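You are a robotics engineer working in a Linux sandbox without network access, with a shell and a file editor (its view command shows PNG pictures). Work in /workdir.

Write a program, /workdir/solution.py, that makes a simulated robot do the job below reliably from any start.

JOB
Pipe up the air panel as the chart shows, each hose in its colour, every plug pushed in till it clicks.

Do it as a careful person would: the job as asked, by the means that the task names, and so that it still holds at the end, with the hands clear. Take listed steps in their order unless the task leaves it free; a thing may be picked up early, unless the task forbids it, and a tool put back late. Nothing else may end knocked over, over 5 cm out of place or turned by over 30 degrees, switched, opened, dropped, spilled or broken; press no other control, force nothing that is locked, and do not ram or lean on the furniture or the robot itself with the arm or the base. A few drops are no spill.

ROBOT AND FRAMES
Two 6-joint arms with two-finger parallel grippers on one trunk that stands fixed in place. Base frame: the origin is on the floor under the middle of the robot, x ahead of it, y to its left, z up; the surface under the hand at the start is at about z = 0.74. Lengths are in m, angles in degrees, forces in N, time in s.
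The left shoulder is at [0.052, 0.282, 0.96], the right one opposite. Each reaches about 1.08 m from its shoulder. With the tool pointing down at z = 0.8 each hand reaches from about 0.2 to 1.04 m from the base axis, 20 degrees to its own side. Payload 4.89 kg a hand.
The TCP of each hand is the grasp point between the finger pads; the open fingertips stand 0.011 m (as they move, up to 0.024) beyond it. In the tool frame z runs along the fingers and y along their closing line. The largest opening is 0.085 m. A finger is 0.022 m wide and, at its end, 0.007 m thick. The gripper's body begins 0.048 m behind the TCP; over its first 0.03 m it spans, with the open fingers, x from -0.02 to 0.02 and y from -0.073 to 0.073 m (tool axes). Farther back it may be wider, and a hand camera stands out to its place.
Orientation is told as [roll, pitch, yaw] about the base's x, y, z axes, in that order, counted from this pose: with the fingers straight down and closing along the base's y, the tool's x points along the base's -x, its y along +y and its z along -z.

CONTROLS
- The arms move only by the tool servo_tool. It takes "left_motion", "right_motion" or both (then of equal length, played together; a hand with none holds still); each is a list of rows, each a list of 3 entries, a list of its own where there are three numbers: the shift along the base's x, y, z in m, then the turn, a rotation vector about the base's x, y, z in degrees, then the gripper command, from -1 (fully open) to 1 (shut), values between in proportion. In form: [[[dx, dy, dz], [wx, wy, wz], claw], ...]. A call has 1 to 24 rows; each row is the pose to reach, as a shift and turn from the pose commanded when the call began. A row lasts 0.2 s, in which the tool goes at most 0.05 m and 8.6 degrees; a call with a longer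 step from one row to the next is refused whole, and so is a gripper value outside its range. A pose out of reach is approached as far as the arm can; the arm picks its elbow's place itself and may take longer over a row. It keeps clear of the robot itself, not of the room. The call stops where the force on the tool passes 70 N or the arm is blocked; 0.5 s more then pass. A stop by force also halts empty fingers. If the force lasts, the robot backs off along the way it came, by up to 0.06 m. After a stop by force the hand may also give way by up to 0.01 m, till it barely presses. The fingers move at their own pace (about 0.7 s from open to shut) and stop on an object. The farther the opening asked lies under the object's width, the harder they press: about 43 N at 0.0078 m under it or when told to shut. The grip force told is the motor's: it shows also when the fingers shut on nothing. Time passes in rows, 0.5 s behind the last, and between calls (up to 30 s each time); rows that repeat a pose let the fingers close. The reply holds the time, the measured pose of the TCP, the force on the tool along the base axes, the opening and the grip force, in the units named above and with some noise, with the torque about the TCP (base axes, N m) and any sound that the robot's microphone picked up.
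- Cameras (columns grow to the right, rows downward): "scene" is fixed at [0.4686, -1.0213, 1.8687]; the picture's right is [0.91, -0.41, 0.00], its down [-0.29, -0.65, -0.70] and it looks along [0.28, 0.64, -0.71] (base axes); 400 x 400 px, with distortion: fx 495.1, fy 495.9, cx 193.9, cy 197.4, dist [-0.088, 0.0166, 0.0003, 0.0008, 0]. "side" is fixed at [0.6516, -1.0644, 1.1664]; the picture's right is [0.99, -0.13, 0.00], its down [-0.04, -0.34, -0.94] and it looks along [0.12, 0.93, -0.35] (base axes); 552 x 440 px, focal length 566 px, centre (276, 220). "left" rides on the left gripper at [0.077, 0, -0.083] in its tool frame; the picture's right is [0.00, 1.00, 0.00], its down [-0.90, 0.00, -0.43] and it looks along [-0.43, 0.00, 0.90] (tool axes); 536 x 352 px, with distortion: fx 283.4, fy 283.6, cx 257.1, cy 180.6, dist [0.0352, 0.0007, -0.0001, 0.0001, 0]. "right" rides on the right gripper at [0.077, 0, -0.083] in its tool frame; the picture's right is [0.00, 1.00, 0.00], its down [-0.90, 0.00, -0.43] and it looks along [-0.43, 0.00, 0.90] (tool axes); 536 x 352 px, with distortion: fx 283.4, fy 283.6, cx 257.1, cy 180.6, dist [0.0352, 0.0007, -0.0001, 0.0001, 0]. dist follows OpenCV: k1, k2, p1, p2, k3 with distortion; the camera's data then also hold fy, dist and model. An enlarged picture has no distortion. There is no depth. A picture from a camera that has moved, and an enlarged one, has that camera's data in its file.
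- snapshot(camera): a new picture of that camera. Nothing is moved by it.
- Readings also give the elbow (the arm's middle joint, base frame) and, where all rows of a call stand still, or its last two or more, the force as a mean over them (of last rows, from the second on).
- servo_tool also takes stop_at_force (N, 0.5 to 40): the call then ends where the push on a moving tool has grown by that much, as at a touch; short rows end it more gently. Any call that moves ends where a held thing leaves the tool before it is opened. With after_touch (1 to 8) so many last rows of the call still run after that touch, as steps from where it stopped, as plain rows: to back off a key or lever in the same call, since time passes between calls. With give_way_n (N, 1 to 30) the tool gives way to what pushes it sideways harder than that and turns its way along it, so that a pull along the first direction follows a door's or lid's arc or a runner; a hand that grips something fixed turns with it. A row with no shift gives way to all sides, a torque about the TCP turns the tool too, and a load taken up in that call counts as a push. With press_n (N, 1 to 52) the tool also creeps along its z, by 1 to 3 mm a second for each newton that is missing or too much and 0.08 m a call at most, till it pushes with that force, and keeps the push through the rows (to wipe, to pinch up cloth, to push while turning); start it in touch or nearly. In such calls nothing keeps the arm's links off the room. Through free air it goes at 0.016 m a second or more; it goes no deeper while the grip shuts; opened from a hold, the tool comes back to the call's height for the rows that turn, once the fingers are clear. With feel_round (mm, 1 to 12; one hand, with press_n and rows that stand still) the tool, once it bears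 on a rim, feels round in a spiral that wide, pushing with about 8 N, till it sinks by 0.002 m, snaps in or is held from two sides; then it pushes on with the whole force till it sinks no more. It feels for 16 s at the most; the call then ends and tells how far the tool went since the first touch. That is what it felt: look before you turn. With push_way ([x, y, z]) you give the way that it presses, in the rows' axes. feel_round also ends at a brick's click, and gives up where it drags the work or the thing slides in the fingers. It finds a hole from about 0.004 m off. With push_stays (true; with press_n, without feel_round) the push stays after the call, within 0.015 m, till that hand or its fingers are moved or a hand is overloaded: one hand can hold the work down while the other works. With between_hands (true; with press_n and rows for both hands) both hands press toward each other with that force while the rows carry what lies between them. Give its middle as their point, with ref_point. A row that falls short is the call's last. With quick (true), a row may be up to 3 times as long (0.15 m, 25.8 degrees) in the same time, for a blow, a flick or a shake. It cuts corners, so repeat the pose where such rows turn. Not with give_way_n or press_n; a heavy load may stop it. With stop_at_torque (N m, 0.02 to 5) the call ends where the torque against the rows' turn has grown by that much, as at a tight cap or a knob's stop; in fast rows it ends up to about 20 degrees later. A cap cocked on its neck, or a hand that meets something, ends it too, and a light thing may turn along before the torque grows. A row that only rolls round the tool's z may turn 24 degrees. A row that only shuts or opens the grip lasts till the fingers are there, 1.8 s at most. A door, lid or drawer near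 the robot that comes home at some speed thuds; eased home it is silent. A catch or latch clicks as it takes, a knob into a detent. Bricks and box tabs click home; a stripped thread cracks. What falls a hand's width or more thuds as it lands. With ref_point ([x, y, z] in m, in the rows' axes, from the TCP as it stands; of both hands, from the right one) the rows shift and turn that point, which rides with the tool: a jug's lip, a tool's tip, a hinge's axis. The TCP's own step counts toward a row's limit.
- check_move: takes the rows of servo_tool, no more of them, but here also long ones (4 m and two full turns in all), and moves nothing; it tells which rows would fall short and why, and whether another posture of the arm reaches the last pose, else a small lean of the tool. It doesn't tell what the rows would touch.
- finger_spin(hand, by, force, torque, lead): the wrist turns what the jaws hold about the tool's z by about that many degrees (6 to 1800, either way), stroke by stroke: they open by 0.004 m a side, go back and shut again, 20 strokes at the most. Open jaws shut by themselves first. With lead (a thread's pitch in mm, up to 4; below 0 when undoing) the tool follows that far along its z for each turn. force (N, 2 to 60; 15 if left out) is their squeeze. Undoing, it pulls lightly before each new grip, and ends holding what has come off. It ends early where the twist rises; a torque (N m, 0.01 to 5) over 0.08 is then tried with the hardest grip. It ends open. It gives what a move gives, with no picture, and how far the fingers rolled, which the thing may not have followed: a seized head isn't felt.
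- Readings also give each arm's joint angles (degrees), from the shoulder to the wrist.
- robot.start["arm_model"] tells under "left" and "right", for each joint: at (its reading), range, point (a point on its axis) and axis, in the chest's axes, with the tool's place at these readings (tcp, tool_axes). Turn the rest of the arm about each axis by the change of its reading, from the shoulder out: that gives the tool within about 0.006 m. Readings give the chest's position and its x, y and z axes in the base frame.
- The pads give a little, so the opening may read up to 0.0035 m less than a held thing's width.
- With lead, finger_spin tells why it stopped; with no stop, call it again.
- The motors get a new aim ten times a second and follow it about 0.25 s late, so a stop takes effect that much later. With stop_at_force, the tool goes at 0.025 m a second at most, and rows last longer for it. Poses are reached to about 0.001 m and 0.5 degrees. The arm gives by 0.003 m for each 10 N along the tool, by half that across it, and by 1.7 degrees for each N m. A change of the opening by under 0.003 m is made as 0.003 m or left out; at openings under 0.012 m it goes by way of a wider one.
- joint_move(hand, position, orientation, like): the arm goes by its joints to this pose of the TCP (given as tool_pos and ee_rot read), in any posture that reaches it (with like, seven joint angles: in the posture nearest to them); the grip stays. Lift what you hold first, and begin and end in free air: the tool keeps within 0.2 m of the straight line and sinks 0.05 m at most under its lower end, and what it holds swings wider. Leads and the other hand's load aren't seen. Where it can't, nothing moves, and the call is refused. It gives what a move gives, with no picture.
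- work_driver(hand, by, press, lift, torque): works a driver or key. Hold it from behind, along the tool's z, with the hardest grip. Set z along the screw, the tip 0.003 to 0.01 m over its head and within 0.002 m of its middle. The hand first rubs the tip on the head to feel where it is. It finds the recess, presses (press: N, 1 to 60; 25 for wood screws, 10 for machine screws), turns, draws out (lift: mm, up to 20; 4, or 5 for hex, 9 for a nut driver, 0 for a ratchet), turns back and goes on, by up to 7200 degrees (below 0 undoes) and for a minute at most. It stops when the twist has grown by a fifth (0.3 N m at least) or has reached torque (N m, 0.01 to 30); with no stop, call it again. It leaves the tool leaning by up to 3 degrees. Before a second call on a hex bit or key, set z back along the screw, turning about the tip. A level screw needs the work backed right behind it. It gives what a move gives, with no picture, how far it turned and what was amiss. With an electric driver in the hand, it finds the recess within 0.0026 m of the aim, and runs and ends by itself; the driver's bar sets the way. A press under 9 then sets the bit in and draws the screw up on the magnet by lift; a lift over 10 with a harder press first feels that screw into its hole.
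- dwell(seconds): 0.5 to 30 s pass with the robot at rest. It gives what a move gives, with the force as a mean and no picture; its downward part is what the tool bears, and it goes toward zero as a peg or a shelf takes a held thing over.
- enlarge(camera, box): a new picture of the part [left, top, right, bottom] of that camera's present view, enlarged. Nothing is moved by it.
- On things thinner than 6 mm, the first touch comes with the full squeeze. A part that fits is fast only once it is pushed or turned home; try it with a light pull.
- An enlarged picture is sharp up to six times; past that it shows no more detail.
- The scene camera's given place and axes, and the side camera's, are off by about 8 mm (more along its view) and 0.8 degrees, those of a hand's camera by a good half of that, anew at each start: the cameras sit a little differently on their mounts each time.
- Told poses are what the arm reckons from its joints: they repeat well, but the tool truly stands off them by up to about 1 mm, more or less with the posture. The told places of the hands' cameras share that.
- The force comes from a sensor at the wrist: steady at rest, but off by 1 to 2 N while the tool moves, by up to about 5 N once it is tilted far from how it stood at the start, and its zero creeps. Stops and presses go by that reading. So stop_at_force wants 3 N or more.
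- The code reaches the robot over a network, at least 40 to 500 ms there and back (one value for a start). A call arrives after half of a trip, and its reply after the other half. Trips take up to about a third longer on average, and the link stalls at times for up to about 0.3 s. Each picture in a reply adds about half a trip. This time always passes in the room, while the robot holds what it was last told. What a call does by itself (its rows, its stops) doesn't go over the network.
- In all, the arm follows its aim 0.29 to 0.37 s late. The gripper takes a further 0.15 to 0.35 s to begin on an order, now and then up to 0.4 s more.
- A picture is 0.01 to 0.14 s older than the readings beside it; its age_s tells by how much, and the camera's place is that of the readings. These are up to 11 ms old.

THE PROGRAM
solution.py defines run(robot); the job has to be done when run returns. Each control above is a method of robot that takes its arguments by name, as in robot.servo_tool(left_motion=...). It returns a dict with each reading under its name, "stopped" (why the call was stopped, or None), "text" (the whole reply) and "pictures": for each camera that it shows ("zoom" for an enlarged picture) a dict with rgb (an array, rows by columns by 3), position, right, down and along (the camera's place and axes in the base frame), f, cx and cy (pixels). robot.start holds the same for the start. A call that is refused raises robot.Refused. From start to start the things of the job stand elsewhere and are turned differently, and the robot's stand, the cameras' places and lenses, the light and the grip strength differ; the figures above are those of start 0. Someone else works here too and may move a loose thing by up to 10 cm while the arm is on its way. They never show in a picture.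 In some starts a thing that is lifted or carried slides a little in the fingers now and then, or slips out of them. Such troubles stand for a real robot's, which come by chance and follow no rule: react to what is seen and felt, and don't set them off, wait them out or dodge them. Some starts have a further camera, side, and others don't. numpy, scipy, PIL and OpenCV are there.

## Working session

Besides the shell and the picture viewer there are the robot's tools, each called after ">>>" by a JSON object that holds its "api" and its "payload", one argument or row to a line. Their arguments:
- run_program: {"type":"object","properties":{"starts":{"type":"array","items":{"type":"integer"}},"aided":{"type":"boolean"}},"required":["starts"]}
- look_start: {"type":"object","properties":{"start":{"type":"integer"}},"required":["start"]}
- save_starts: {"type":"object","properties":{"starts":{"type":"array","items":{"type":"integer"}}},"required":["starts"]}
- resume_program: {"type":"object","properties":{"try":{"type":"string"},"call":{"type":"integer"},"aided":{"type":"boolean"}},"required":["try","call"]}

Start 0 reads:
time: 0.0
left_tool_pos: [0.6653, 0.2513, 1.014]
left_ee_rot: [0.0, 0.1, 0.0]
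left_force: [0.0, 0.0, 0.0]
left_ft_torque: [0.0, 0.0, 0.0]
left_width: 0.0853
left_finger_force: 0.1
left_joint angles: [3.3, 18.8, 0.0, 86.9, 105.6, 90.0, 3.2]
left_elbow: [0.1959, 0.405, 1.3622]
right_tool_pos: [0.6451, -0.2845, 1.0247]
right_ee_rot: [0.0, 0.0, 0.0]
right_force: [0.0, 0.0, 0.0]
right_ft_torque: [0.0, 0.0, 0.0]
right_width: 0.0853
right_finger_force: 0.0
right_joint angles: [0.1, 14.7, 0.0, 90.8, 105.4, 90.0, 0.2]
right_elbow: [0.168, -0.413, 1.3711]
chest position: [0.0001, 0.0001, 0.9598]
chest axes: [[1.0, 0.0, 0.0], [0.0, 1.0, 0.0], [0.0, 0.0, 1.0]]
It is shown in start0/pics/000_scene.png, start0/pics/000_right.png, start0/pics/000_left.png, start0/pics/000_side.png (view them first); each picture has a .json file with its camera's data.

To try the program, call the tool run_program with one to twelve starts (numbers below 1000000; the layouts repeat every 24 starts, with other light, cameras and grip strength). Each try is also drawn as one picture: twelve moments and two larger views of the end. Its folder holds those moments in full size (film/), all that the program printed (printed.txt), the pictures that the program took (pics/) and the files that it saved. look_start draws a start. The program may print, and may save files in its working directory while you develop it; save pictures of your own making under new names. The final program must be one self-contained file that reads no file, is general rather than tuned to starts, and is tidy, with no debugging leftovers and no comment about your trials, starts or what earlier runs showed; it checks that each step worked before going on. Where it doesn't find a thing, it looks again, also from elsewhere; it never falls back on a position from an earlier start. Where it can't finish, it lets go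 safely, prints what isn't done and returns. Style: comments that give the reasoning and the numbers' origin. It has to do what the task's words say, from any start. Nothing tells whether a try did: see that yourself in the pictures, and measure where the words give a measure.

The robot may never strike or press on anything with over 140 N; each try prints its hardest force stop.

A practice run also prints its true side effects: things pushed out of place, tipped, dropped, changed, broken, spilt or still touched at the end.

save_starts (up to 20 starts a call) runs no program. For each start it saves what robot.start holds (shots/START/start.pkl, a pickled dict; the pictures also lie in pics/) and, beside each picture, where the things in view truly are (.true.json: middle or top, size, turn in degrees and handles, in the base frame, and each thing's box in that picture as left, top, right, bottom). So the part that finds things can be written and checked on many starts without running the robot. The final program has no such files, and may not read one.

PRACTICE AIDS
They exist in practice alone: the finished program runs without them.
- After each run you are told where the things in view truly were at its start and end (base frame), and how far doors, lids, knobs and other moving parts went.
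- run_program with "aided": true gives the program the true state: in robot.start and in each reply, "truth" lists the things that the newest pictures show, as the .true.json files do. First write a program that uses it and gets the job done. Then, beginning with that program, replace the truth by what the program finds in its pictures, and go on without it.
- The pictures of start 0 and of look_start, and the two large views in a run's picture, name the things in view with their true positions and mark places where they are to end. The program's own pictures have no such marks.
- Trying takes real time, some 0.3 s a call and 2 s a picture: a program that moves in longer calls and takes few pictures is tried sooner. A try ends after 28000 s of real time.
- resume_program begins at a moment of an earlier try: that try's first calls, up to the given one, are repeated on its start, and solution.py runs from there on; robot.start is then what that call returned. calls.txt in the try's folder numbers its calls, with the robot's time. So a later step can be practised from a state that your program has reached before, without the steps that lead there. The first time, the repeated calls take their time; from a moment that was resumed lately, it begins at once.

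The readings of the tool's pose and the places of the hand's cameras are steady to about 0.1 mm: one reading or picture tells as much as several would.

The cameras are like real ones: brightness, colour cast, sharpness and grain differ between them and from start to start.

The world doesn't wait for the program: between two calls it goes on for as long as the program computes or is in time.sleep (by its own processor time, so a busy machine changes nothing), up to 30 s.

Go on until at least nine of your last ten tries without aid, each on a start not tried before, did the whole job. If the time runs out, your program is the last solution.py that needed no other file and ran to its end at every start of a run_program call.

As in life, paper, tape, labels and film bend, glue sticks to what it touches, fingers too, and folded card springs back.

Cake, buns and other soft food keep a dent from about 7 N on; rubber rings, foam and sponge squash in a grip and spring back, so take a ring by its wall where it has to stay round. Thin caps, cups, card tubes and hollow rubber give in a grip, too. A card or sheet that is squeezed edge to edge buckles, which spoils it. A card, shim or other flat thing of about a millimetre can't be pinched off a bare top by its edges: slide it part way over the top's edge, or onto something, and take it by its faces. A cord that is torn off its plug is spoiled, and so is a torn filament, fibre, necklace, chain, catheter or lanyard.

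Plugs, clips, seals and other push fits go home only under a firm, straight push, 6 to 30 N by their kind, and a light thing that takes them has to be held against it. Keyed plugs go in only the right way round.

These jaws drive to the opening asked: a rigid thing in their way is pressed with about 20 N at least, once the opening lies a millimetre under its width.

```bash
cd /workdir; ls -laR . | head -50; cat start0/pics/*.json; nproc; free -g; python3 -c "import cv2, scipy, numpy; print(cv2.__version__, scipy.__version__, numpy.__version__)"
```

```text
.:
total 16
drwxr-xr-x  4 agent agent 4096 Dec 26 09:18 .
drwxr-xr-x 22 root  root  4096 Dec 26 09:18 ..
drwxr-xr-x  2 agent agent 4096 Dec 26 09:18 pics
drwxr-xr-x  3 agent agent 4096 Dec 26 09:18 start0

./pics:
total 8
drwxr-xr-x 2 agent agent 4096 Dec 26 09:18 .
drwxr-xr-x 4 agent agent 4096 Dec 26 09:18 ..

./start0:
total 12
drwxr-xr-x 3 agent agent 4096 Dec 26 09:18 .
drwxr-xr-x 4 agent agent 4096 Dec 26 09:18 ..
drwxr-xr-x 2 agent agent 4096 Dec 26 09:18 pics

./start0/pics:
total 1116
drwxr-xr-x 2 agent agent   4096 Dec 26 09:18 .
drwxr-xr-x 3 agent agent   4096 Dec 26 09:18 ..
-rw-r--r-- 1 agent agent    271 Jan  1  1970 000_left.json
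-rw-r--r-- 1 agent agent 245593 Jan  1  1970 000_left.png
-rw-r--r-- 1 agent agent    273 Jan  1  1970 000_right.json
-rw-r--r-- 1 agent agent 257865 Jan  1  1970 000_right.png
-rw-r--r-- 1 agent agent    276 Jan  1  1970 000_scene.json
-rw-r--r-- 1 agent agent 251341 Jan  1  1970 000_scene.png
-rw-r--r-- 1 agent agent    199 Jan  1  1970 000_side.json
-rw-r--r-- 1 agent agent 358605 Jan  1  1970 000_side.png
{"position": [0.589, 0.252, 1.0975], "right": [0.0024, 1.0, 0.0012], "down": [0.9029, -0.0026, 0.4298], "along": [0.4298, 0.0002, -0.9029], "f": 283.4, "cx": 257.1, "cy": 180.6, "fy": 283.6, "dist": [0.0352, 0.0007, -0.0001, 0.0001, 0], "model": "radial", "age_s": 0.043}{"position": [0.5678, -0.2839, 1.1072], "right": [0.0015, 1.0, 0.0014], "down": [0.9027, -0.002, 0.4303], "along": [0.4303, 0.0007, -0.9027], "f": 283.4, "cx": 257.1, "cy": 180.6, "fy": 283.6, "dist": [0.0352, 0.0007, -0.0001, 0.0001, 0], "model": "radial", "age_s": 0.021}{"position": [0.4686, -1.0213, 1.8687], "right": [0.9141, -0.4055, 0.0], "down": [-0.2892, -0.6521, -0.7008], "along": [0.2841, 0.6406, -0.7134], "f": 495.1, "cx": 193.9, "cy": 197.4, "fy": 495.9, "dist": [-0.088, 0.0166, 0.0003, 0.0008, 0], "model": "radial", "age_s": 0.109}{"position": [0.6516, -1.0644, 1.1664], "right": [0.9918, -0.1281, 0.0], "down": [-0.0444, -0.3436, -0.9381], "along": [0.1201, 0.9304, -0.3464], "f": 566.2, "cx": 276.0, "cy": 220.0, "age_s": 0.117}2
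               total        used        free      shared  buff/cache   available
Mem:               3           0           3           0           0           3
Swap:              0           0           0
4.12.0 1.16.1 2.3.5
```

View /workdir/start0/pics/000_scene.png

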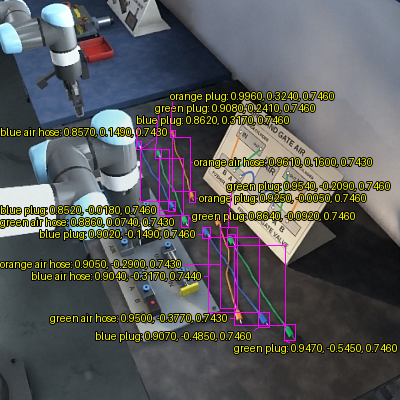

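View /workdir/start0/pics/000_right.png

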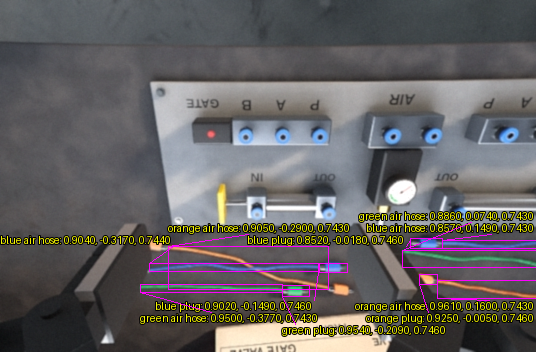

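View /workdir/start0/pics/000_left.png

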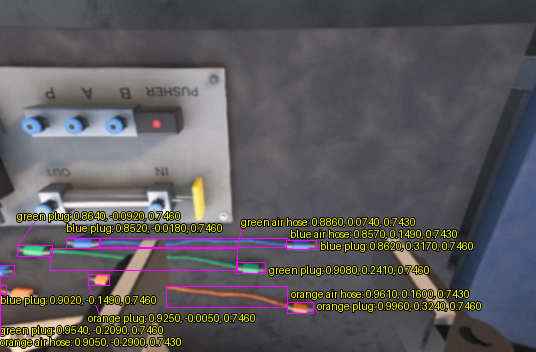

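View /workdir/start0/pics/000_side.png

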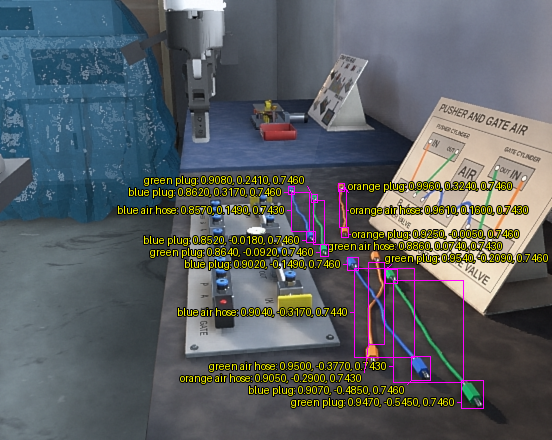

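>>> {"api": "save_starts", "payload": {
  "starts": [0,1,2,3,4,5,6,7,8,9,10,11]
}}

```text
shots/0: start.pkl, pics/000_scene.true.json, pics/000_right.true.json, pics/000_left.true.json, pics/000_side.true.json
shots/1: start.pkl, pics/000_scene.true.json, pics/000_right.true.json, pics/000_left.true.json, pics/000_side.true.json
shots/2: start.pkl, pics/000_scene.true.json, pics/000_right.true.json, pics/000_left.true.json, pics/000_side.true.json
shots/3: start.pkl, pics/000_scene.true.json, pics/000_right.true.json, pics/000_left.true.json, pics/000_side.true.json
shots/4: start.pkl, pics/000_scene.true.json, pics/000_right.true.json, pics/000_left.true.json, pics/000_side.true.json
shots/5: start.pkl, pics/000_scene.true.json, pics/000_right.true.json, pics/000_left.true.json, pics/000_side.true.json
shots/6: start.pkl, pics/000_scene.true.json, pics/000_right.true.json, pics/000_left.true.json, pics/000_side.true.json
shots/7: start.pkl, pics/000_scene.true.json, pics/000_right.true.json, pics/000_left.true.json, pics/000_side.true.json
shots/8: start.pkl, pics/000_scene.true.json, pics/000_right.true.json, pics/000_left.true.json, pics/000_side.true.json
shots/9: start.pkl, pics/000_scene.true.json, pics/000_right.true.json, pics/000_left.true.json, pics/000_side.true.json
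shots/10: start.pkl, pics/000_scene.true.json, pics/000_right.true.json, pics/000_left.true.json, pics/000_side.true.json
shots/11: start.pkl, pics/000_scene.true.json, pics/000_right.true.json, pics/000_left.true.json, pics/000_side.true.json
```

>>> {"api": "save_starts", "payload": {
  "starts": [12,13,14,15,16,17,18,19,20,21,22,23]
}}

```text
shots/12: start.pkl, pics/000_scene.true.json, pics/000_right.true.json, pics/000_left.true.json, pics/000_side.true.json
shots/13: start.pkl, pics/000_scene.true.json, pics/000_right.true.json, pics/000_left.true.json, pics/000_side.true.json
shots/14: start.pkl, pics/000_scene.true.json, pics/000_right.true.json, pics/000_left.true.json, pics/000_side.true.json
shots/15: start.pkl, pics/000_scene.true.json, pics/000_right.true.json, pics/000_left.true.json, pics/000_side.true.json
shots/16: start.pkl, pics/000_scene.true.json, pics/000_right.true.json, pics/000_left.true.json, pics/000_side.true.json
shots/17: start.pkl, pics/000_scene.true.json, pics/000_right.true.json, pics/000_left.true.json, pics/000_side.true.json
shots/18: start.pkl, pics/000_scene.true.json, pics/000_right.true.json, pics/000_left.true.json, pics/000_side.true.json
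shots/19: start.pkl, pics/000_scene.true.json, pics/000_right.true.json, pics/000_left.true.json, pics/000_side.true.json
shots/20: start.pkl, pics/000_scene.true.json, pics/000_right.true.json, pics/000_left.true.json, pics/000_side.true.json
shots/21: start.pkl, pics/000_scene.true.json, pics/000_right.true.json, pics/000_left.true.json, pics/000_side.true.json
shots/22: start.pkl, pics/000_scene.true.json, pics/000_right.true.json, pics/000_left.true.json, pics/000_side.true.json
shots/23: start.pkl, pics/000_scene.true.json, pics/000_right.true.json, pics/000_left.true.json, pics/000_side.true.json
```

```bash
cd /workdir; ls -la shots/0 shots/0/pics; cat shots/0/pics/000_scene.true.json; echo; python3 -c "
import pickle
d=pickle.load(open('shots/0/start.pkl','rb'))
for k,v in d.items():
    if k=='pictures':
        for c,p in v.items(): print(c,{a:(b if a!='rgb' else b.shape) for a,b in p.items()})
    else: print(k,':',v)
"
```

```text
shots/0:
total 2304
drwxr-xr-x  3 agent agent    4096 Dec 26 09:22 .
drwxr-xr-x 26 agent agent    4096 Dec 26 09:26 ..
drwxr-xr-x  2 agent agent    4096 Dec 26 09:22 pics
-rw-r--r--  1 agent agent 2345963 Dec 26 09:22 start.pkl

shots/0/pics:
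total 1096
drwxr-xr-x 2 agent agent   4096 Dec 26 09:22 .
drwxr-xr-x 3 agent agent   4096 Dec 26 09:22 ..
-rw-r--r-- 1 agent agent    271 Jan  1  1970 000_left.json
-rw-r--r-- 1 agent agent 237300 Jan  1  1970 000_left.png
-rw-r--r-- 1 agent agent   2906 Jan  1  1970 000_left.true.json
-rw-r--r-- 1 agent agent    273 Jan  1  1970 000_right.json
-rw-r--r-- 1 agent agent 255430 Jan  1  1970 000_right.png
-rw-r--r-- 1 agent agent   2857 Jan  1  1970 000_right.true.json
-rw-r--r-- 1 agent agent    276 Jan  1  1970 000_scene.json
-rw-r--r-- 1 agent agent 236689 Jan  1  1970 000_scene.png
-rw-r--r-- 1 agent agent   3031 Jan  1  1970 000_scene.true.json
-rw-r--r-- 1 agent agent    199 Jan  1  1970 000_side.json
-rw-r--r-- 1 agent agent 347972 Jan  1  1970 000_side.png
-rw-r--r-- 1 agent agent   3031 Jan  1  1970 000_side.true.json
{"time_s": 0.0, "things": [{"name": "blue air hose", "centre": [0.857, 0.149, 0.743], "corners": [[0.861, 0.291, 0.746], [0.861, 0.291, 0.746], [0.853, 0.008, 0.746], [0.853, 0.008, 0.746]], "top_z": 0.746, "box": [140, 149, 169, 201]}, {"name": "blue plug", "centre": [0.852, -0.018, 0.746], "size": [0.013, 0.015, 0.036], "yaw": -173.0, "tilt": 90, "foot_top_z": [0.74, 0.753], "box": [168, 201, 175, 211]}, {"name": "blue plug", "centre": [0.862, 0.317, 0.746], "size": [0.013, 0.015, 0.036], "yaw": -173.0, "tilt": 90, "foot_top_z": [0.74, 0.753], "box": [136, 141, 141, 149]}, {"name": "green air hose", "centre": [0.886, 0.074, 0.743], "corners": [[0.904, 0.215, 0.746], [0.867, -0.067, 0.746], [0.867, -0.067, 0.746], [0.904, 0.215, 0.746]], "top_z": 0.746, "box": [159, 158, 183, 215]}, {"name": "green plug", "centre": [0.864, -0.092, 0.746], "size": [0.013, 0.015, 0.036], "yaw": 180.0, "tilt": 90, "foot_top_z": [0.74, 0.753], "box": [181, 215, 188, 227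]}, {"name": "green plug", "centre": [0.908, 0.241, 0.746], "size": [0.013, 0.015, 0.036], "yaw": 179.0, "tilt": 90, "foot_top_z": [0.74, 0.753], "box": [155, 149, 161, 158]}, {"name": "orange air hose", "centre": [0.961, 0.16, 0.743], "corners": [[0.99, 0.298, 0.746], [0.931, 0.021, 0.746], [0.931, 0.021, 0.746], [0.99, 0.298, 0.746]], "top_z": 0.746, "box": [172, 137, 190, 191]}, {"name": "orange plug", "centre": [0.925, -0.005, 0.746], "size": [0.013, 0.015, 0.036], "yaw": 178.0, "tilt": 90, "foot_top_z": [0.74, 0.753], "box": [189, 191, 195, 202]}, {"name": "orange plug", "centre": [0.996, 0.324, 0.746], "size": [0.013, 0.015, 0.036], "yaw": 177.0, "tilt": 90, "foot_top_z": [0.74, 0.753], "box": [170, 130, 175, 137]}, {"name": "blue air hose", "centre": [0.904, -0.317, 0.744], "corners": [[0.902, -0.175, 0.746], [0.902, -0.175, 0.746], [0.906, -0.459, 0.746], [0.906, -0.459, 0.746]], "top_z": 0.746, "box": [208, 237, 259, 312]}, {"name": "blue plug", "centre": [0.902, -0.149, 0.746], "size": [0.013, 0.015, 0.036], "yaw": -155.0, "tilt": 90, "foot_top_z": [0.74, 0.753], "box": [202, 227, 210, 238]}, {"name": "blue plug", "centre": [0.907, -0.485, 0.746], "size": [0.013, 0.015, 0.036], "yaw": 176.0, "tilt": 90, "foot_top_z": [0.74, 0.753], "box": [258, 312, 269, 327]}, {"name": "green air hose", "centre": [0.95, -0.377, 0.743], "corners": [[0.953, -0.235, 0.746], [0.953, -0.235, 0.746], [0.948, -0.519, 0.746], [0.948, -0.519, 0.746]], "top_z": 0.746, "box": [234, 245, 285, 325]}, {"name": "green plug", "centre": [0.954, -0.209, 0.746], "size": [0.013, 0.015, 0.036], "yaw": 179.0, "tilt": 90, "foot_top_z": [0.74, 0.753], "box": [227, 234, 235, 246]}, {"name": "green plug", "centre": [0.947, -0.545, 0.746], "size": [0.013, 0.015, 0.036], "yaw": 179.0, "tilt": 90, "foot_top_z":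 [0.74, 0.753], "box": [284, 324, 295, 340]}, {"name": "orange air hose", "centre": [0.905, -0.29, 0.743], "corners": [[0.948, -0.156, 0.746], [0.86, -0.423, 0.746], [0.86, -0.423, 0.746], [0.948, -0.156, 0.746]], "top_z": 0.746, "box": [220, 227, 237, 308]}]}
stopped : None
text : time: 0.0
left_tool_pos: [0.6653, 0.2513, 1.014]
left_ee_rot: [0.0, 0.1, 0.0]
left_force: [0.0, 0.0, 0.0]
left_ft_torque: [0.0, 0.0, 0.0]
left_width: 0.0853
left_finger_force: 0.1
left_joint angles: [3.3, 18.8, 0.0, 86.9, 105.6, 90.0, 3.2]
left_elbow: [0.1959, 0.405, 1.3622]
right_tool_pos: [0.6451, -0.2845, 1.0247]
right_ee_rot: [0.0, 0.0, 0.0]
right_force: [0.0, 0.0, 0.0]
right_ft_torque: [0.0, 0.0, 0.0]
right_width: 0.0853
right_finger_force: 0.0
right_joint angles: [0.1, 14.7, 0.0, 90.8, 105.4, 90.0, 0.2]
right_elbow: [0.168, -0.413, 1.3711]
chest position: [0.0001, 0.0001, 0.9598]
chest axes: [[1.0, 0.0, 0.0], [0.0, 1.0, 0.0], [0.0, 0.0, 1.0]]
time : 0.0
left_tool_pos : [0.6653, 0.2513, 1.014]
left_ee_rot : [0.0, 0.1, 0.0]
left_force : [0.0, 0.0, 0.0]
left_ft_torque : [0.0, 0.0, 0.0]
left_width : 0.0853
left_finger_force : 0.1
left_joint angles : [3.3, 18.8, 0.0, 86.9, 105.6, 90.0, 3.2]
left_elbow : [0.1959, 0.405, 1.3622]
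right_tool_pos : [0.6451, -0.2845, 1.0247]
right_ee_rot : [0.0, 0.0, 0.0]
right_force : [0.0, 0.0, 0.0]
right_ft_torque : [0.0, 0.0, 0.0]
right_width : 0.0853
right_finger_force : 0.0
right_joint angles : [0.1, 14.7, 0.0, 90.8, 105.4, 90.0, 0.2]
right_elbow : [0.168, -0.413, 1.3711]
chest position : [0.0001, 0.0001, 0.9598]
chest axes : [[1.0, 0.0, 0.0], [0.0, 1.0, 0.0], [0.0, 0.0, 1.0]]
scene {'position': array([ 0.4686, -1.0213,  1.8687]), 'right': array([ 0.9141, -0.4055,  0.    ]), 'down': array([-0.2892, -0.6521, -0.7008]), 'along': array([ 0.2841,  0.6406, -0.7134]), 'f': 495.1, 'cx': 193.9, 'cy': 197.4, 'fy': 495.9, 'dist': array([-0.088 ,  0.0166,  0.0003,  0.0008,  0.    ]), 'model': 'radial', 'age_s': 0.109, 'rgb': (400, 400, 3)}
right {'position': array([ 0.5678, -0.2839,  1.1072]), 'right': array([0.0015, 1.    , 0.0014]), 'down': array([ 0.9027, -0.002 ,  0.4303]), 'along': array([ 4.303e-01,  7.000e-04, -9.027e-01]), 'f': 283.4, 'cx': 257.1, 'cy': 180.6, 'fy': 283.6, 'dist': array([ 0.0352,  0.0007, -0.0001,  0.0001,  0.    ]), 'model': 'radial', 'age_s': 0.021, 'rgb': (352, 536, 3)}
left {'position': array([0.589 , 0.252 , 1.0975]), 'right': array([0.0024, 1.    , 0.0012]), 'down': array([ 0.9029, -0.0026,  0.4298]), 'along': array([ 4.298e-01,  2.000e-04, -9.029e-01]), 'f': 283.4, 'cx': 257.1, 'cy': 180.6, 'fy': 283.6, 'dist': array([ 0.0352,  0.0007, -0.0001,  0.0001,  0.    ]), 'model': 'radial', 'age_s': 0.043, 'rgb': (352, 536, 3)}
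side {'position': array([ 0.6516, -1.0644,  1.1664]), 'right': array([ 0.9918, -0.1281,  0.    ]), 'down': array([-0.0444, -0.3436, -0.9381]), 'along': array([ 0.1201,  0.9304, -0.3464]), 'f': 566.2, 'cx': 276.0, 'cy': 220.0, 'age_s': 0.117, 'rgb': (440, 552, 3)}
arm_model : {'left': {'at': [3.26, 18.81, 0.0, 86.89, 105.62, 89.97, 3.23], 'range': [[-170.0, 170.0], [-95.0, 112.0], [0.0, 0.0], [2.0, 164.0], [-66.0, 273.0], [-170.0, 170.0], [-175.0, 175.0]], 'point': [[0.06, 0.42, 0.0], [0.0521, 0.2822, 0.0], [0.0521, 0.2822, 0.0], [0.1964, 0.4052, 0.4023], [0.5732, 0.3837, 0.2962], [0.5659, 0.2569, 0.2962], [0.6656, 0.2512, 0.1961]], 'axis': [[0.0, 0.0, -1.0], [0.0569, 0.9984, 0.0], [0.0, 0.0, 0.0], [0.0569, 0.9984, 0.0], [-0.0569, -0.9984, 0.0], [0.9984, -0.0569, -0.0014], [0.0015, 0.0004, 1.0]], 'slides': [False, False, False, False, False, False, False], 'tcp': [0.6654, 0.2511, 0.054], 'tool_axes': [[-1.0, 0.0007, 0.0015], [0.0007, 1.0, -0.0004], [-0.0015, -0.0004, -1.0]]}, 'right': {'at': [0.14, 14.67, 0.0, 90.79, 105.43, 90.01, 0.15], 'range': [[-170.0, 170.0], [-95.0, 112.0], [0.0, 0.0], [2.0, 164.0], [-66.0, 273.0], [-170.0, 170.0], [-175.0, 175.0]], 'point': [[0.06, -0.42, 0.0], [0.0597, -0.282, 0.0], [0.0597, -0.282, 0.0], [0.1676, -0.4127, 0.4111], [0.5454, -0.4118, 0.3067], [0.5451, -0.2848, 0.3067], [0.6451, -0.2846, 0.2066]], 'axis': [[0.0, 0.0, 1.0], [-0.0024, 1.0, 0.0], [0.0, 0.0, 0.0], [-0.0024, 1.0, 0.0], [0.0024, -1.0, 0.0], [-1.0, -0.0024, 0.0004], [-0.0004, -0.0003, -1.0]], 'slides': [False, False, False, False, False, False, False], 'tcp': [0.645, -0.2846, 0.0646], 'tool_axes': [[-1.0, 0.0002, 0.0004], [0.0002, 1.0, -0.0003], [-0.0004, -0.0003, -1.0]]}}
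```

```bash
cd /workdir; mkdir -p tmp; cat > mont.py <<'EOF'
import sys, cv2, numpy as np
def mont(files, cols, scale=1.0, out='tmp/m.png', labels=None):
    ims=[]
    for i,f in enumerate(files):
        im=cv2.imread(f) if isinstance(f,str) else f
        if im is None: im=np.zeros((100,100,3),np.uint8)
        if scale!=1: im=cv2.resize(im,None,fx=scale,fy=scale,interpolation=cv2.INTER_CUBIC if scale>1 else cv2.INTER_AREA)
        im=im.copy()
        if labels: cv2.putText(im,str(labels[i]),(3,14),0,0.5,(0,255,255),1)
        ims.append(im)
    h=max(i.shape[0] for i in ims); w=max(i.shape[1] for i in ims)
    rows=(len(ims)+cols-1)//cols
    M=np.zeros((rows*h,cols*w,3),np.uint8)
    for k,i in enumerate(ims):
        M[(k//cols)*h:(k//cols)*h+i.shape[0],(k%cols)*w:(k%cols)*w+i.shape[1]]=i
    cv2.imwrite(out,M)
if __name__=='__main__':
    mont(sys.argv[4:],int(sys.argv[2]),float(sys.argv[3]),sys.argv[1],labels=[f.split('/')[-1] for f in sys.argv[4:]])
EOF
python3 -c "
from mont import *
mont([f'shots/{i}/pics/000_scene.png' for i in range(12)],4,1,'tmp/a.png',list(range(12)))
mont([f'shots/{i}/pics/000_scene.png' for i in range(12,24)],4,1,'tmp/b.png',list(range(12,24)))
mont([f'shots/0/pics/000_{c}.png' for c in ['left','right','side','scene']],2,1.7,'tmp/c.png')
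"
```

```text
(no output)
```

View /workdir/tmp/a.png

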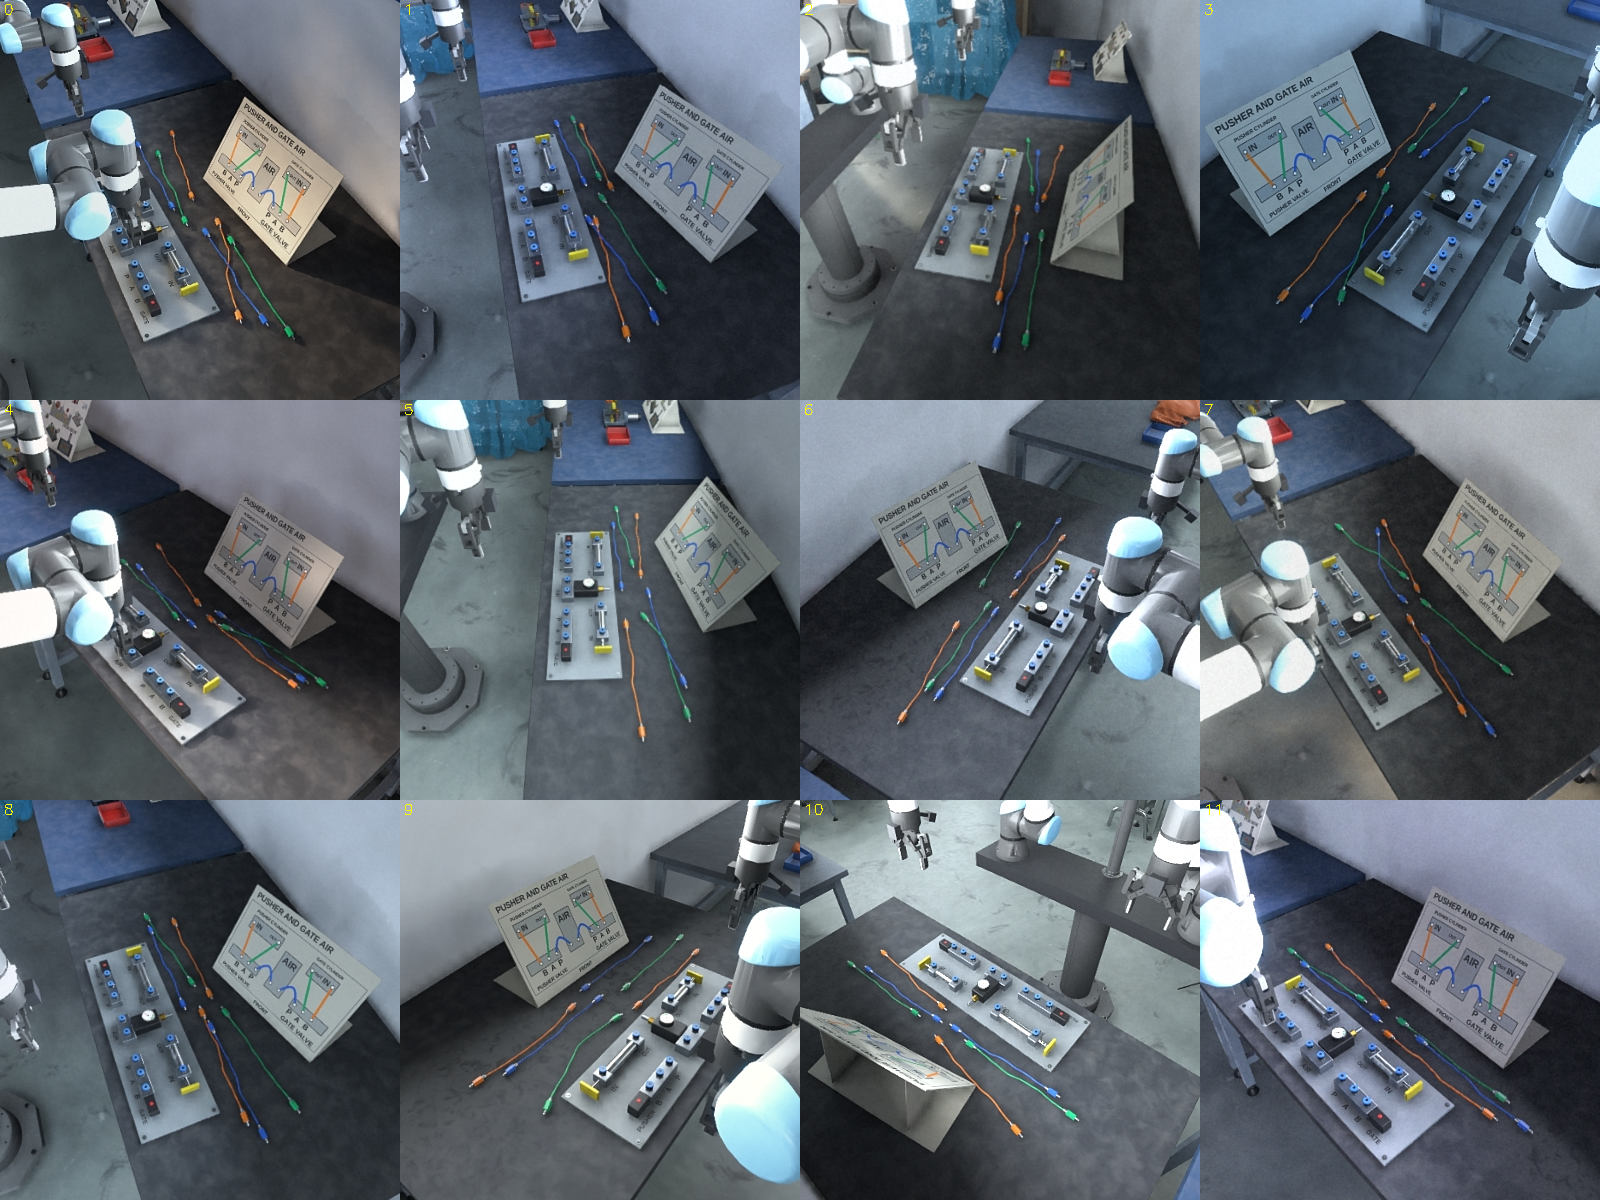

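View /workdir/tmp/c.png

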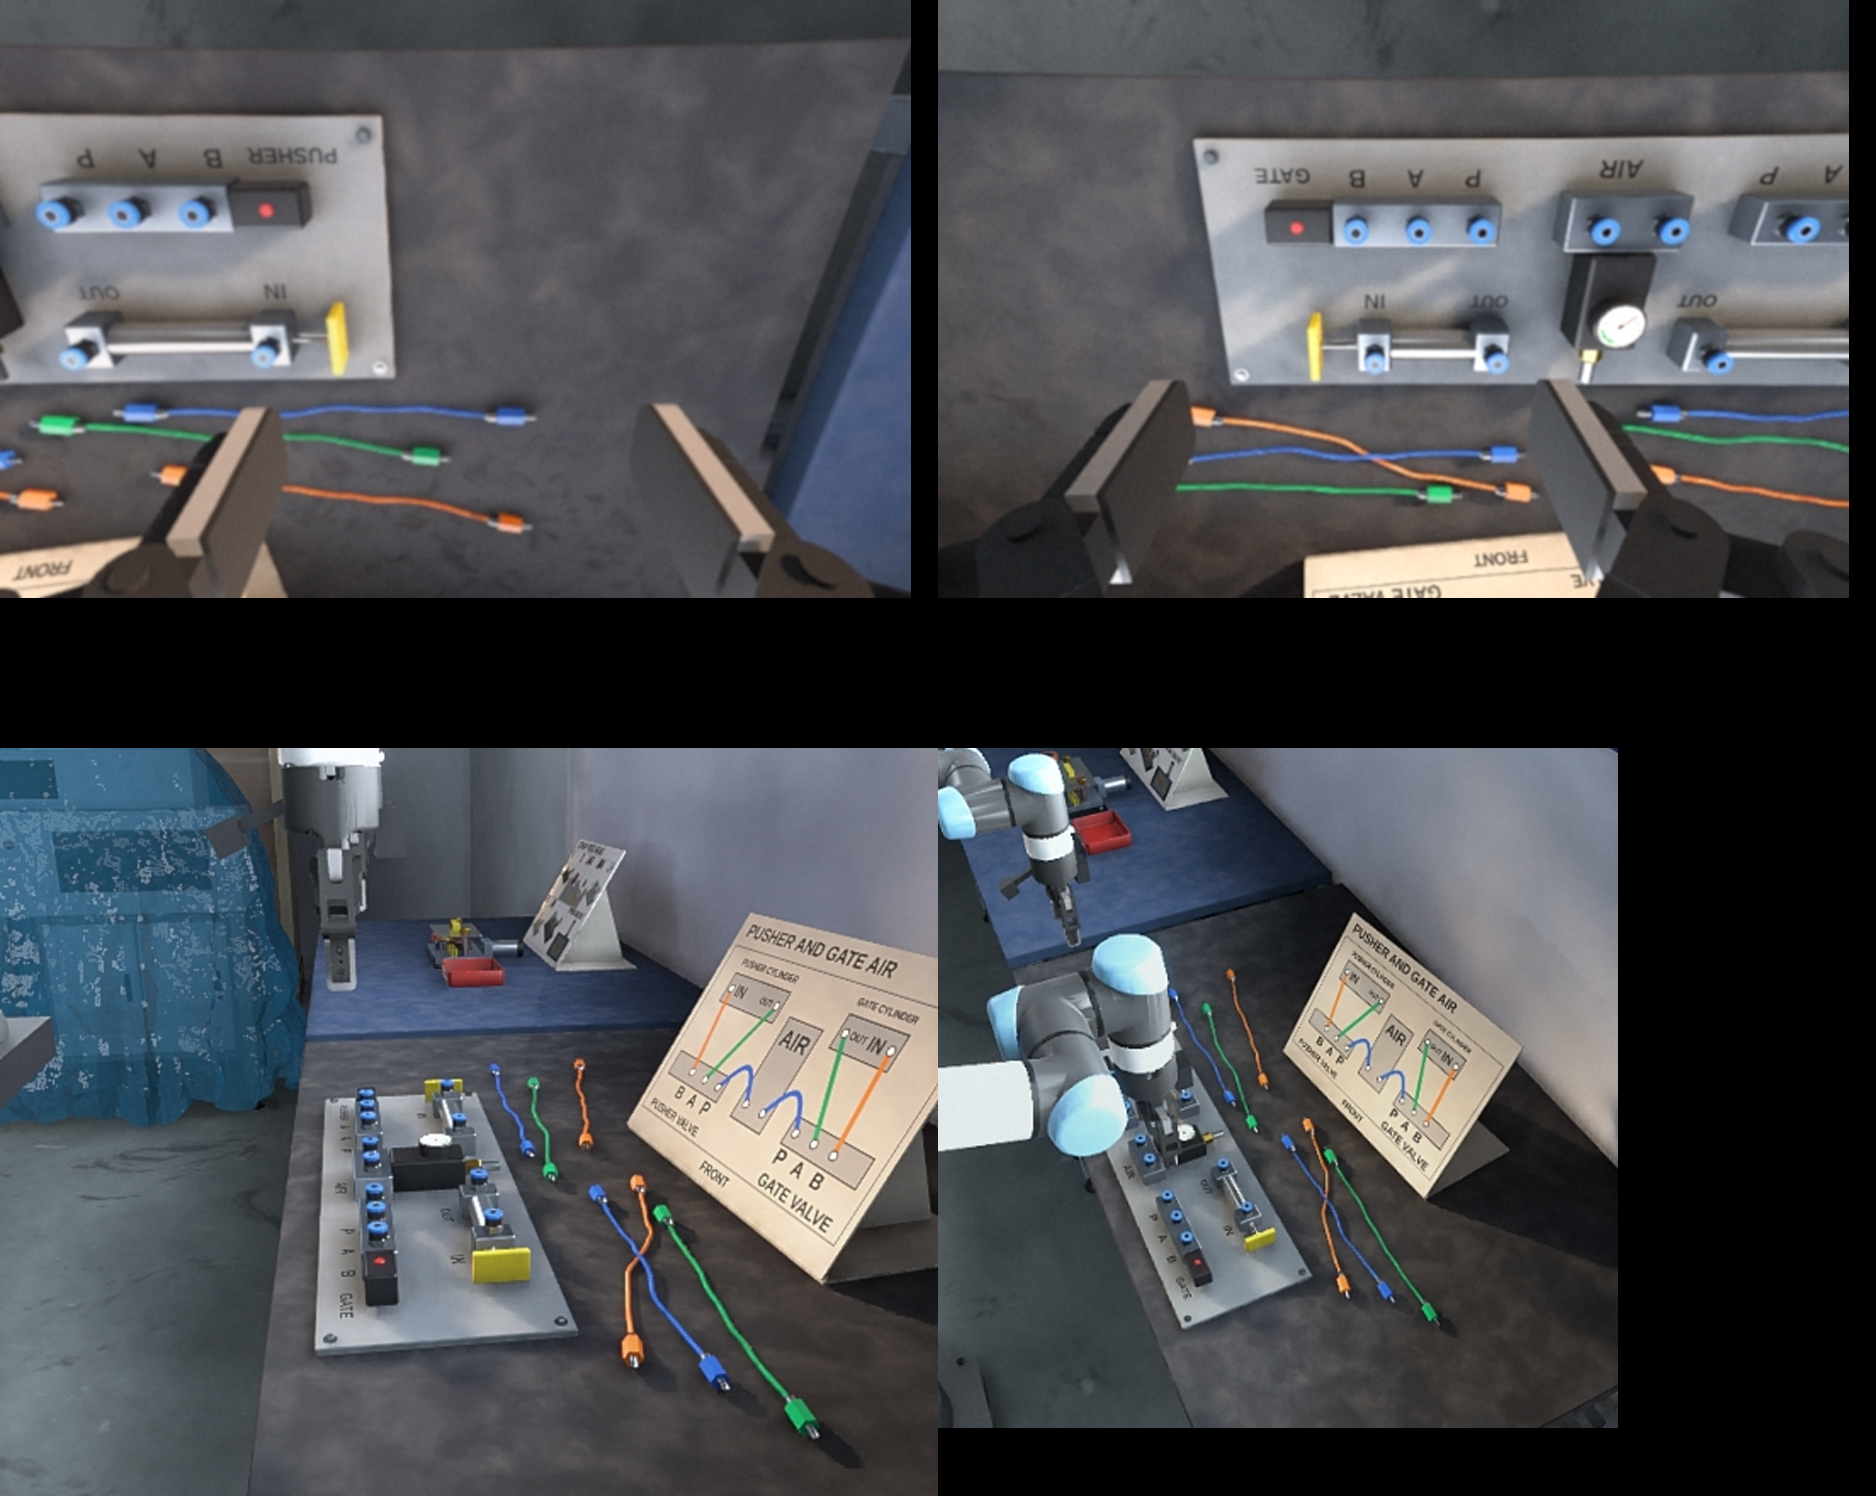

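View /workdir/tmp/b.png

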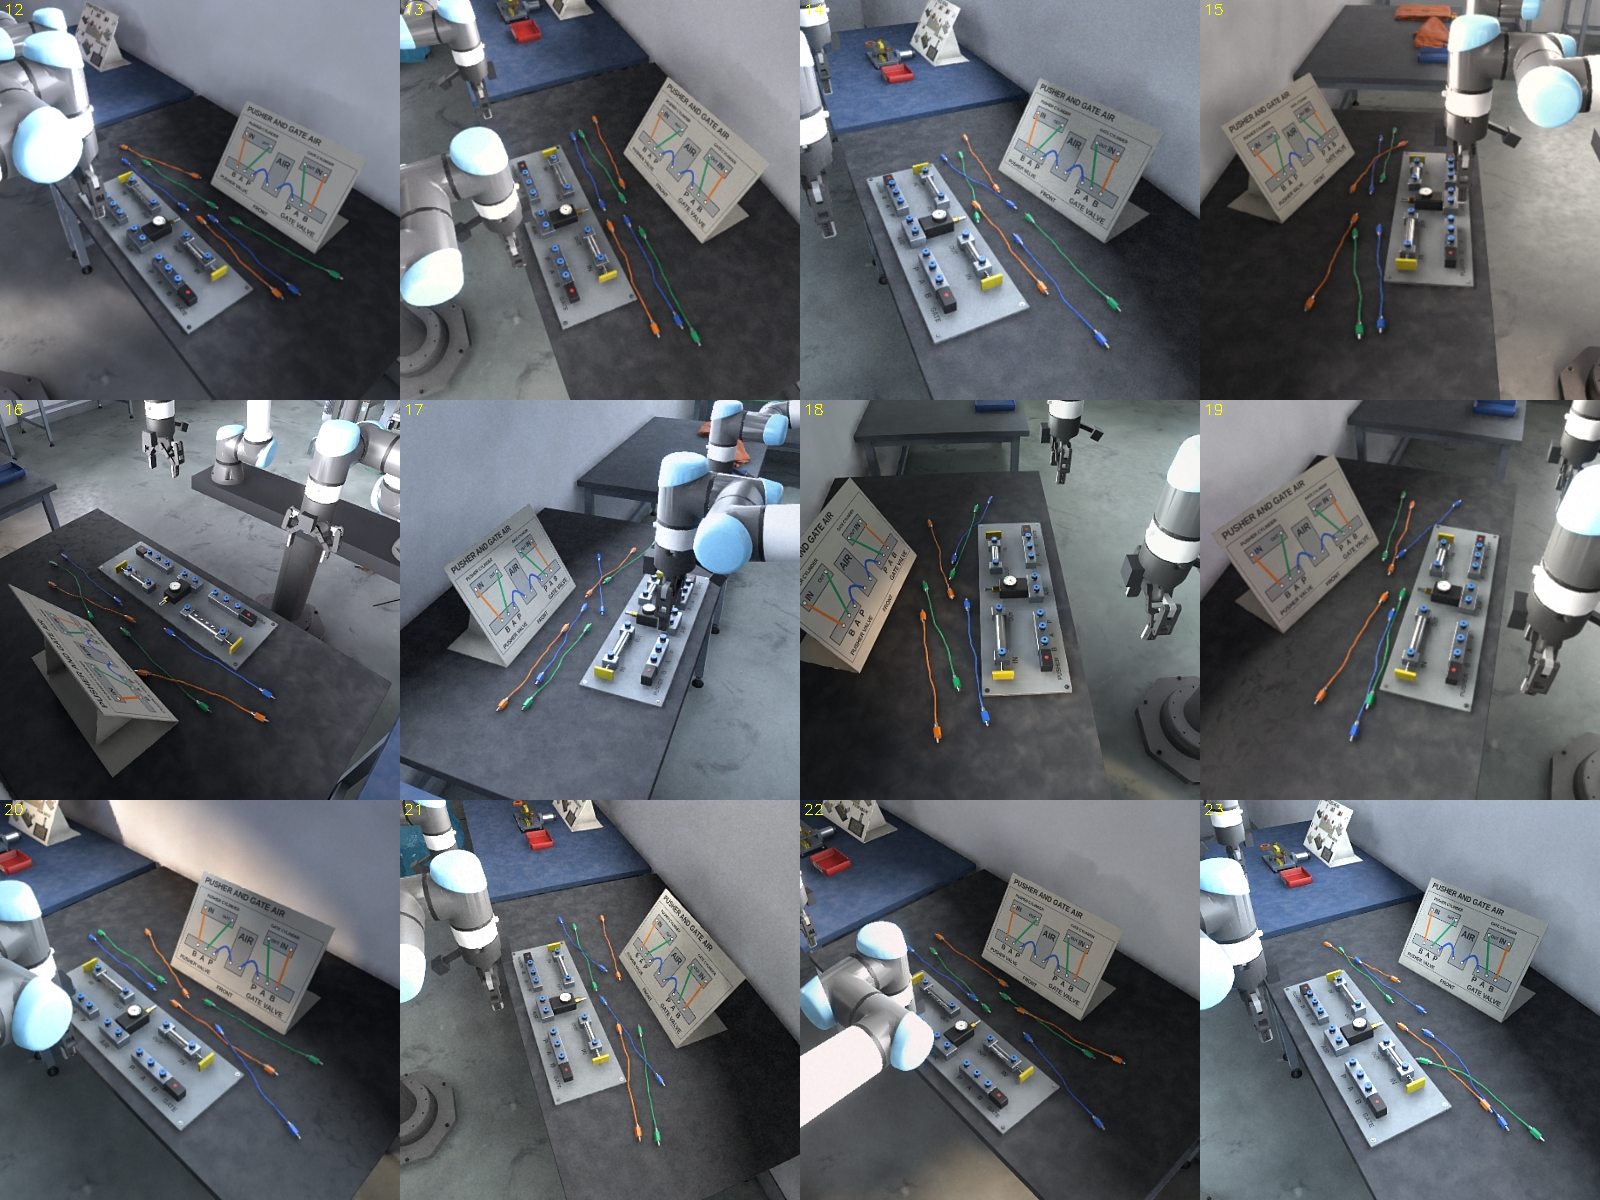

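```bash
cd /workdir; python3 -c "
import pickle,json,glob,numpy as np
for s in range(24):
    d=pickle.load(open(f'shots/{s}/start.pkl','rb'))
    th={}
    for f in glob.glob(f'shots/{s}/pics/*.true.json'):
        for t in json.load(open(f))['things']:
            th[(t['name'],tuple(t['centre']))]=t
    P=[t for t in th.values() if 'plug' in t['name']]
    c=np.array([t['centre'] for t in P])
    print(s,d['left_tool_pos'],d['right_tool_pos'],d['left_ee_rot'],list(d['pictures']),len(P),c.min(0),c.max(0),set(t['name'] for t in th.values() if 'plug' not in t['name'] and 'hose' not in t['name']), d['pictures']['left']['f'], d['pictures']['left']['rgb'].shape, d['chest position'])
"
```

```text
0 [0.6653, 0.2513, 1.014] [0.6451, -0.2845, 1.0247] [0.0, 0.1, 0.0] ['scene', 'right', 'left', 'side'] 10 [ 0.852 -0.545  0.746] [0.996 0.324 0.746] set() 283.4 (352, 536, 3) [0.0001, 0.0001, 0.9598]
1 [0.6072, 0.3149, 1.0064] [0.5313, -0.179, 1.0664] [0.0, 0.0, 0.0] ['scene', 'right', 'left', 'side'] 10 [ 0.879 -0.484  0.746] [0.995 0.336 0.747] set() 283.4 (352, 536, 3) [-0.0, 0.0001, 0.9601]
2 [0.5868, 0.3169, 1.1004] [0.6281, -0.2982, 1.0826] [0.0, 0.0, 0.0] ['scene', 'right', 'left', 'side'] 10 [ 0.824 -0.523  0.746] [0.964 0.357 0.746] set() 283.4 (352, 536, 3) [-0.0002, -0.0001, 0.96]
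3 [0.5003, 0.2535, 1.0974] [0.555, -0.2457, 1.0189] [0.1, 0.0, 0.0] ['scene', 'right', 'left', 'side'] 10 [ 0.858 -0.57   0.746] [0.99  0.321 0.746] set() 283.4 (352, 536, 3) [-0.0, 0.0, 0.9601]
4 [0.6882, 0.2941, 1.0484] [0.5423, -0.3079, 1.0267] [0.0, 0.0, 0.0] ['scene', 'right', 'left', 'side'] 10 [ 0.867 -0.552  0.746] [1.043 0.231 0.747] set() 283.4 (352, 536, 3) [0.0001, 0.0001, 0.96]
5 [0.6913, 0.4178, 1.0375] [0.545, -0.1318, 1.1021] [0.0, 0.0, 0.0] ['scene', 'right', 'left', 'side'] 10 [ 0.889 -0.421  0.746] [1.039 0.461 0.747] set() 283.4 (352, 536, 3) [-0.0001, 0.0, 0.96]
6 [0.5239, 0.199, 1.0865] [0.5679, -0.3036, 1.0056] [0.0, 0.0, 0.0] ['scene', 'right', 'left', 'side'] 10 [ 0.892 -0.561  0.746] [1.054 0.379 0.746] set() 283.4 (352, 536, 3) [-0.0001, 0.0001, 0.9599]
7 [0.6872, 0.2973, 1.0083] [0.5642, -0.203, 1.0591] [0.0, 0.0, 0.0] ['scene', 'right', 'left', 'side'] 10 [ 0.912 -0.47   0.746] [1.083 0.427 0.746] set() 283.4 (352, 536, 3) [-0.0, -0.0001, 0.96]
8 [0.5305, 0.1814, 1.0962] [0.5289, -0.1852, 1.0413] [0.0, 0.0, 0.0] ['scene', 'right', 'left', 'side'] 10 [ 0.899 -0.504  0.746] [1.057 0.326 0.746] set() 283.4 (352, 536, 3) [0.0, -0.0002, 0.96]
9 [0.5367, 0.1621, 1.0164] [0.7231, -0.3499, 1.0157] [0.0, 0.0, 0.0] ['scene', 'right', 'left', 'side'] 10 [ 0.874 -0.571  0.746] [1.06  0.251 0.746] set() 283.4 (352, 536, 3) [-0.0002, -0.0001, 0.9601]
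10 [0.5281, 0.3288, 1.093] [0.6834, -0.3043, 1.068] [0.0, 0.0, 0.0] ['scene', 'right', 'left', 'side'] 10 [ 0.863 -0.442  0.746] [0.999 0.42  0.746] set() 283.4 (352, 536, 3) [-0.0002, 0.0002, 0.96]
11 [0.5201, 0.2095, 1.0478] [0.5257, -0.1939, 1.0962] [0.0, 0.0, -0.1] ['scene', 'right', 'left', 'side'] 10 [ 0.852 -0.551  0.746] [0.962 0.333 0.746] set() 283.4 (352, 536, 3) [-0.0001, -0.0001, 0.96]
12 [0.6572, 0.2428, 1.0092] [0.5119, -0.2281, 1.0934] [0.0, 0.0, 0.0] ['scene', 'right', 'left', 'side'] 10 [ 0.827 -0.516  0.746] [1.028 0.362 0.746] set() 283.4 (352, 536, 3) [-0.0001, -0.0001, 0.9601]
13 [0.605, 0.183, 1.0171] [0.5676, -0.2917, 1.0146] [0.0, 0.0, 0.0] ['scene', 'right', 'left', 'side'] 10 [ 0.854 -0.562  0.746] [0.987 0.291 0.746] set() 283.4 (352, 536, 3) [0.0002, 0.0, 0.96]
14 [0.6043, 0.3071, 1.0557] [0.5331, -0.1738, 1.0073] [-0.1, -0.1, 0.0] ['scene', 'right', 'left', 'side'] 10 [ 0.887 -0.444  0.746] [1.034 0.433 0.747] set() 283.4 (352, 536, 3) [-0.0, -0.0, 0.9603]
15 [0.6643, 0.2677, 1.0637] [0.6124, -0.335, 1.0138] [0.1, 0.1, -0.1] ['scene', 'right', 'left', 'side'] 10 [ 0.81  -0.569  0.746] [0.978 0.367 0.746] set() 283.4 (352, 536, 3) [-0.0, 0.0, 0.96]
16 [0.5765, 0.216, 1.015] [0.6121, -0.2473, 1.0909] [0.0, 0.0, 0.0] ['scene', 'right', 'left', 'side'] 10 [ 0.822 -0.556  0.746] [0.997 0.34  0.747] set() 283.4 (352, 536, 3) [-0.0002, -0.0, 0.9598]
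17 [0.6039, 0.2621, 1.0535] [0.6215, -0.3337, 1.0237] [0.0, 0.0, 0.0] ['scene', 'right', 'left', 'side'] 10 [ 0.849 -0.592  0.746] [1.008 0.345 0.746] set() 283.4 (352, 536, 3) [0.0001, 0.0001, 0.9599]
18 [0.5939, 0.1699, 1.0539] [0.6571, -0.3135, 1.0307] [-0.1, 0.0, 0.0] ['scene', 'right', 'left', 'side'] 10 [ 0.822 -0.6    0.746] [1.028 0.248 0.746] set() 283.4 (352, 536, 3) [0.0001, -0.0, 0.9599]
19 [0.5576, 0.2173, 1.0709] [0.5107, -0.2322, 1.0644] [0.0, -0.2, 0.1] ['scene', 'right', 'left', 'side'] 10 [ 0.768 -0.6    0.746] [0.965 0.274 0.746] set() 283.4 (352, 536, 3) [0.0, -0.0, 0.9599]
20 [0.6057, 0.254, 1.0307] [0.5343, -0.1691, 0.9994] [0.0, 0.0, -0.1] ['scene', 'right', 'left', 'side'] 10 [ 0.836 -0.535  0.746] [1.073 0.366 0.747] set() 283.4 (352, 536, 3) [0.0001, 0.0, 0.9601]
21 [0.5446, 0.1323, 1.0589] [0.5925, -0.3085, 1.0866] [0.0, 0.0, 0.0] ['scene', 'right', 'left', 'side'] 10 [ 0.882 -0.633  0.746] [1.059 0.295 0.747] set() 283.4 (352, 536, 3) [-0.0001, -0.0002, 0.9599]
22 [0.5477, 0.3059, 1.0462] [0.5186, -0.2119, 1.0783] [0.0, 0.0, 0.0] ['scene', 'right', 'left', 'side'] 10 [ 0.862 -0.506  0.746] [1.025 0.381 0.746] set() 283.4 (352, 536, 3) [-0.0, 0.0, 0.9599]
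23 [0.631, 0.3771, 1.0804] [0.5328, -0.1733, 1.0195] [0.0, 0.0, -0.1] ['scene', 'right', 'left', 'side'] 10 [ 0.881 -0.515  0.746] [0.995 0.439 0.75 ] set() 283.4 (352, 536, 3) [-0.0001, -0.0001, 0.9599]
```

```bash
cd /workdir; cat > solution.py <<'EOF'
import numpy as np, time, sys, os
def run(robot):
    print(os.getcwd(), sys.version, [m for m in dir(robot) if not m.startswith('_')])
    print(robot.start.get('truth'))
    t=time.time()
    rows=[[[0.1*(i+1)/6,-0.05*(i+1)/6,-0.16*(i+1)/6],[0,0,0],-1] for i in range(6)]
    r=robot.check_move(right_motion=[[[0.6,0,0],[0,0,0],-1]])
    print(r)
    r=robot.servo_tool(right_motion=rows)
    print(r['text'], list(r), list(r['pictures']), time.time()-t)
    r=robot.snapshot(camera='right')
    print(r['text'], list(r), list(r['pictures']), time.time()-t)
    r=robot.enlarge(camera='right',box=[180,40,380,200])
    print(r['text'], {k:(v if k!='rgb' else v.shape) for k,v in r['pictures']['zoom'].items()}, time.time()-t)
    r=robot.enlarge(camera='side',box=[330,330,500,430])
    print(r['text'], {k:(v if k!='rgb' else v.shape) for k,v in r['pictures']['zoom'].items()}, time.time()-t)
    r=robot.enlarge(camera='side',box=[190,240,320,340])
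    r=robot.enlarge(camera='side',box=[400,90,552,320])
    r=robot.dwell(seconds=0.5)
    print(r['text'], time.time()-t)
EOF
```

```text
(no output)
```

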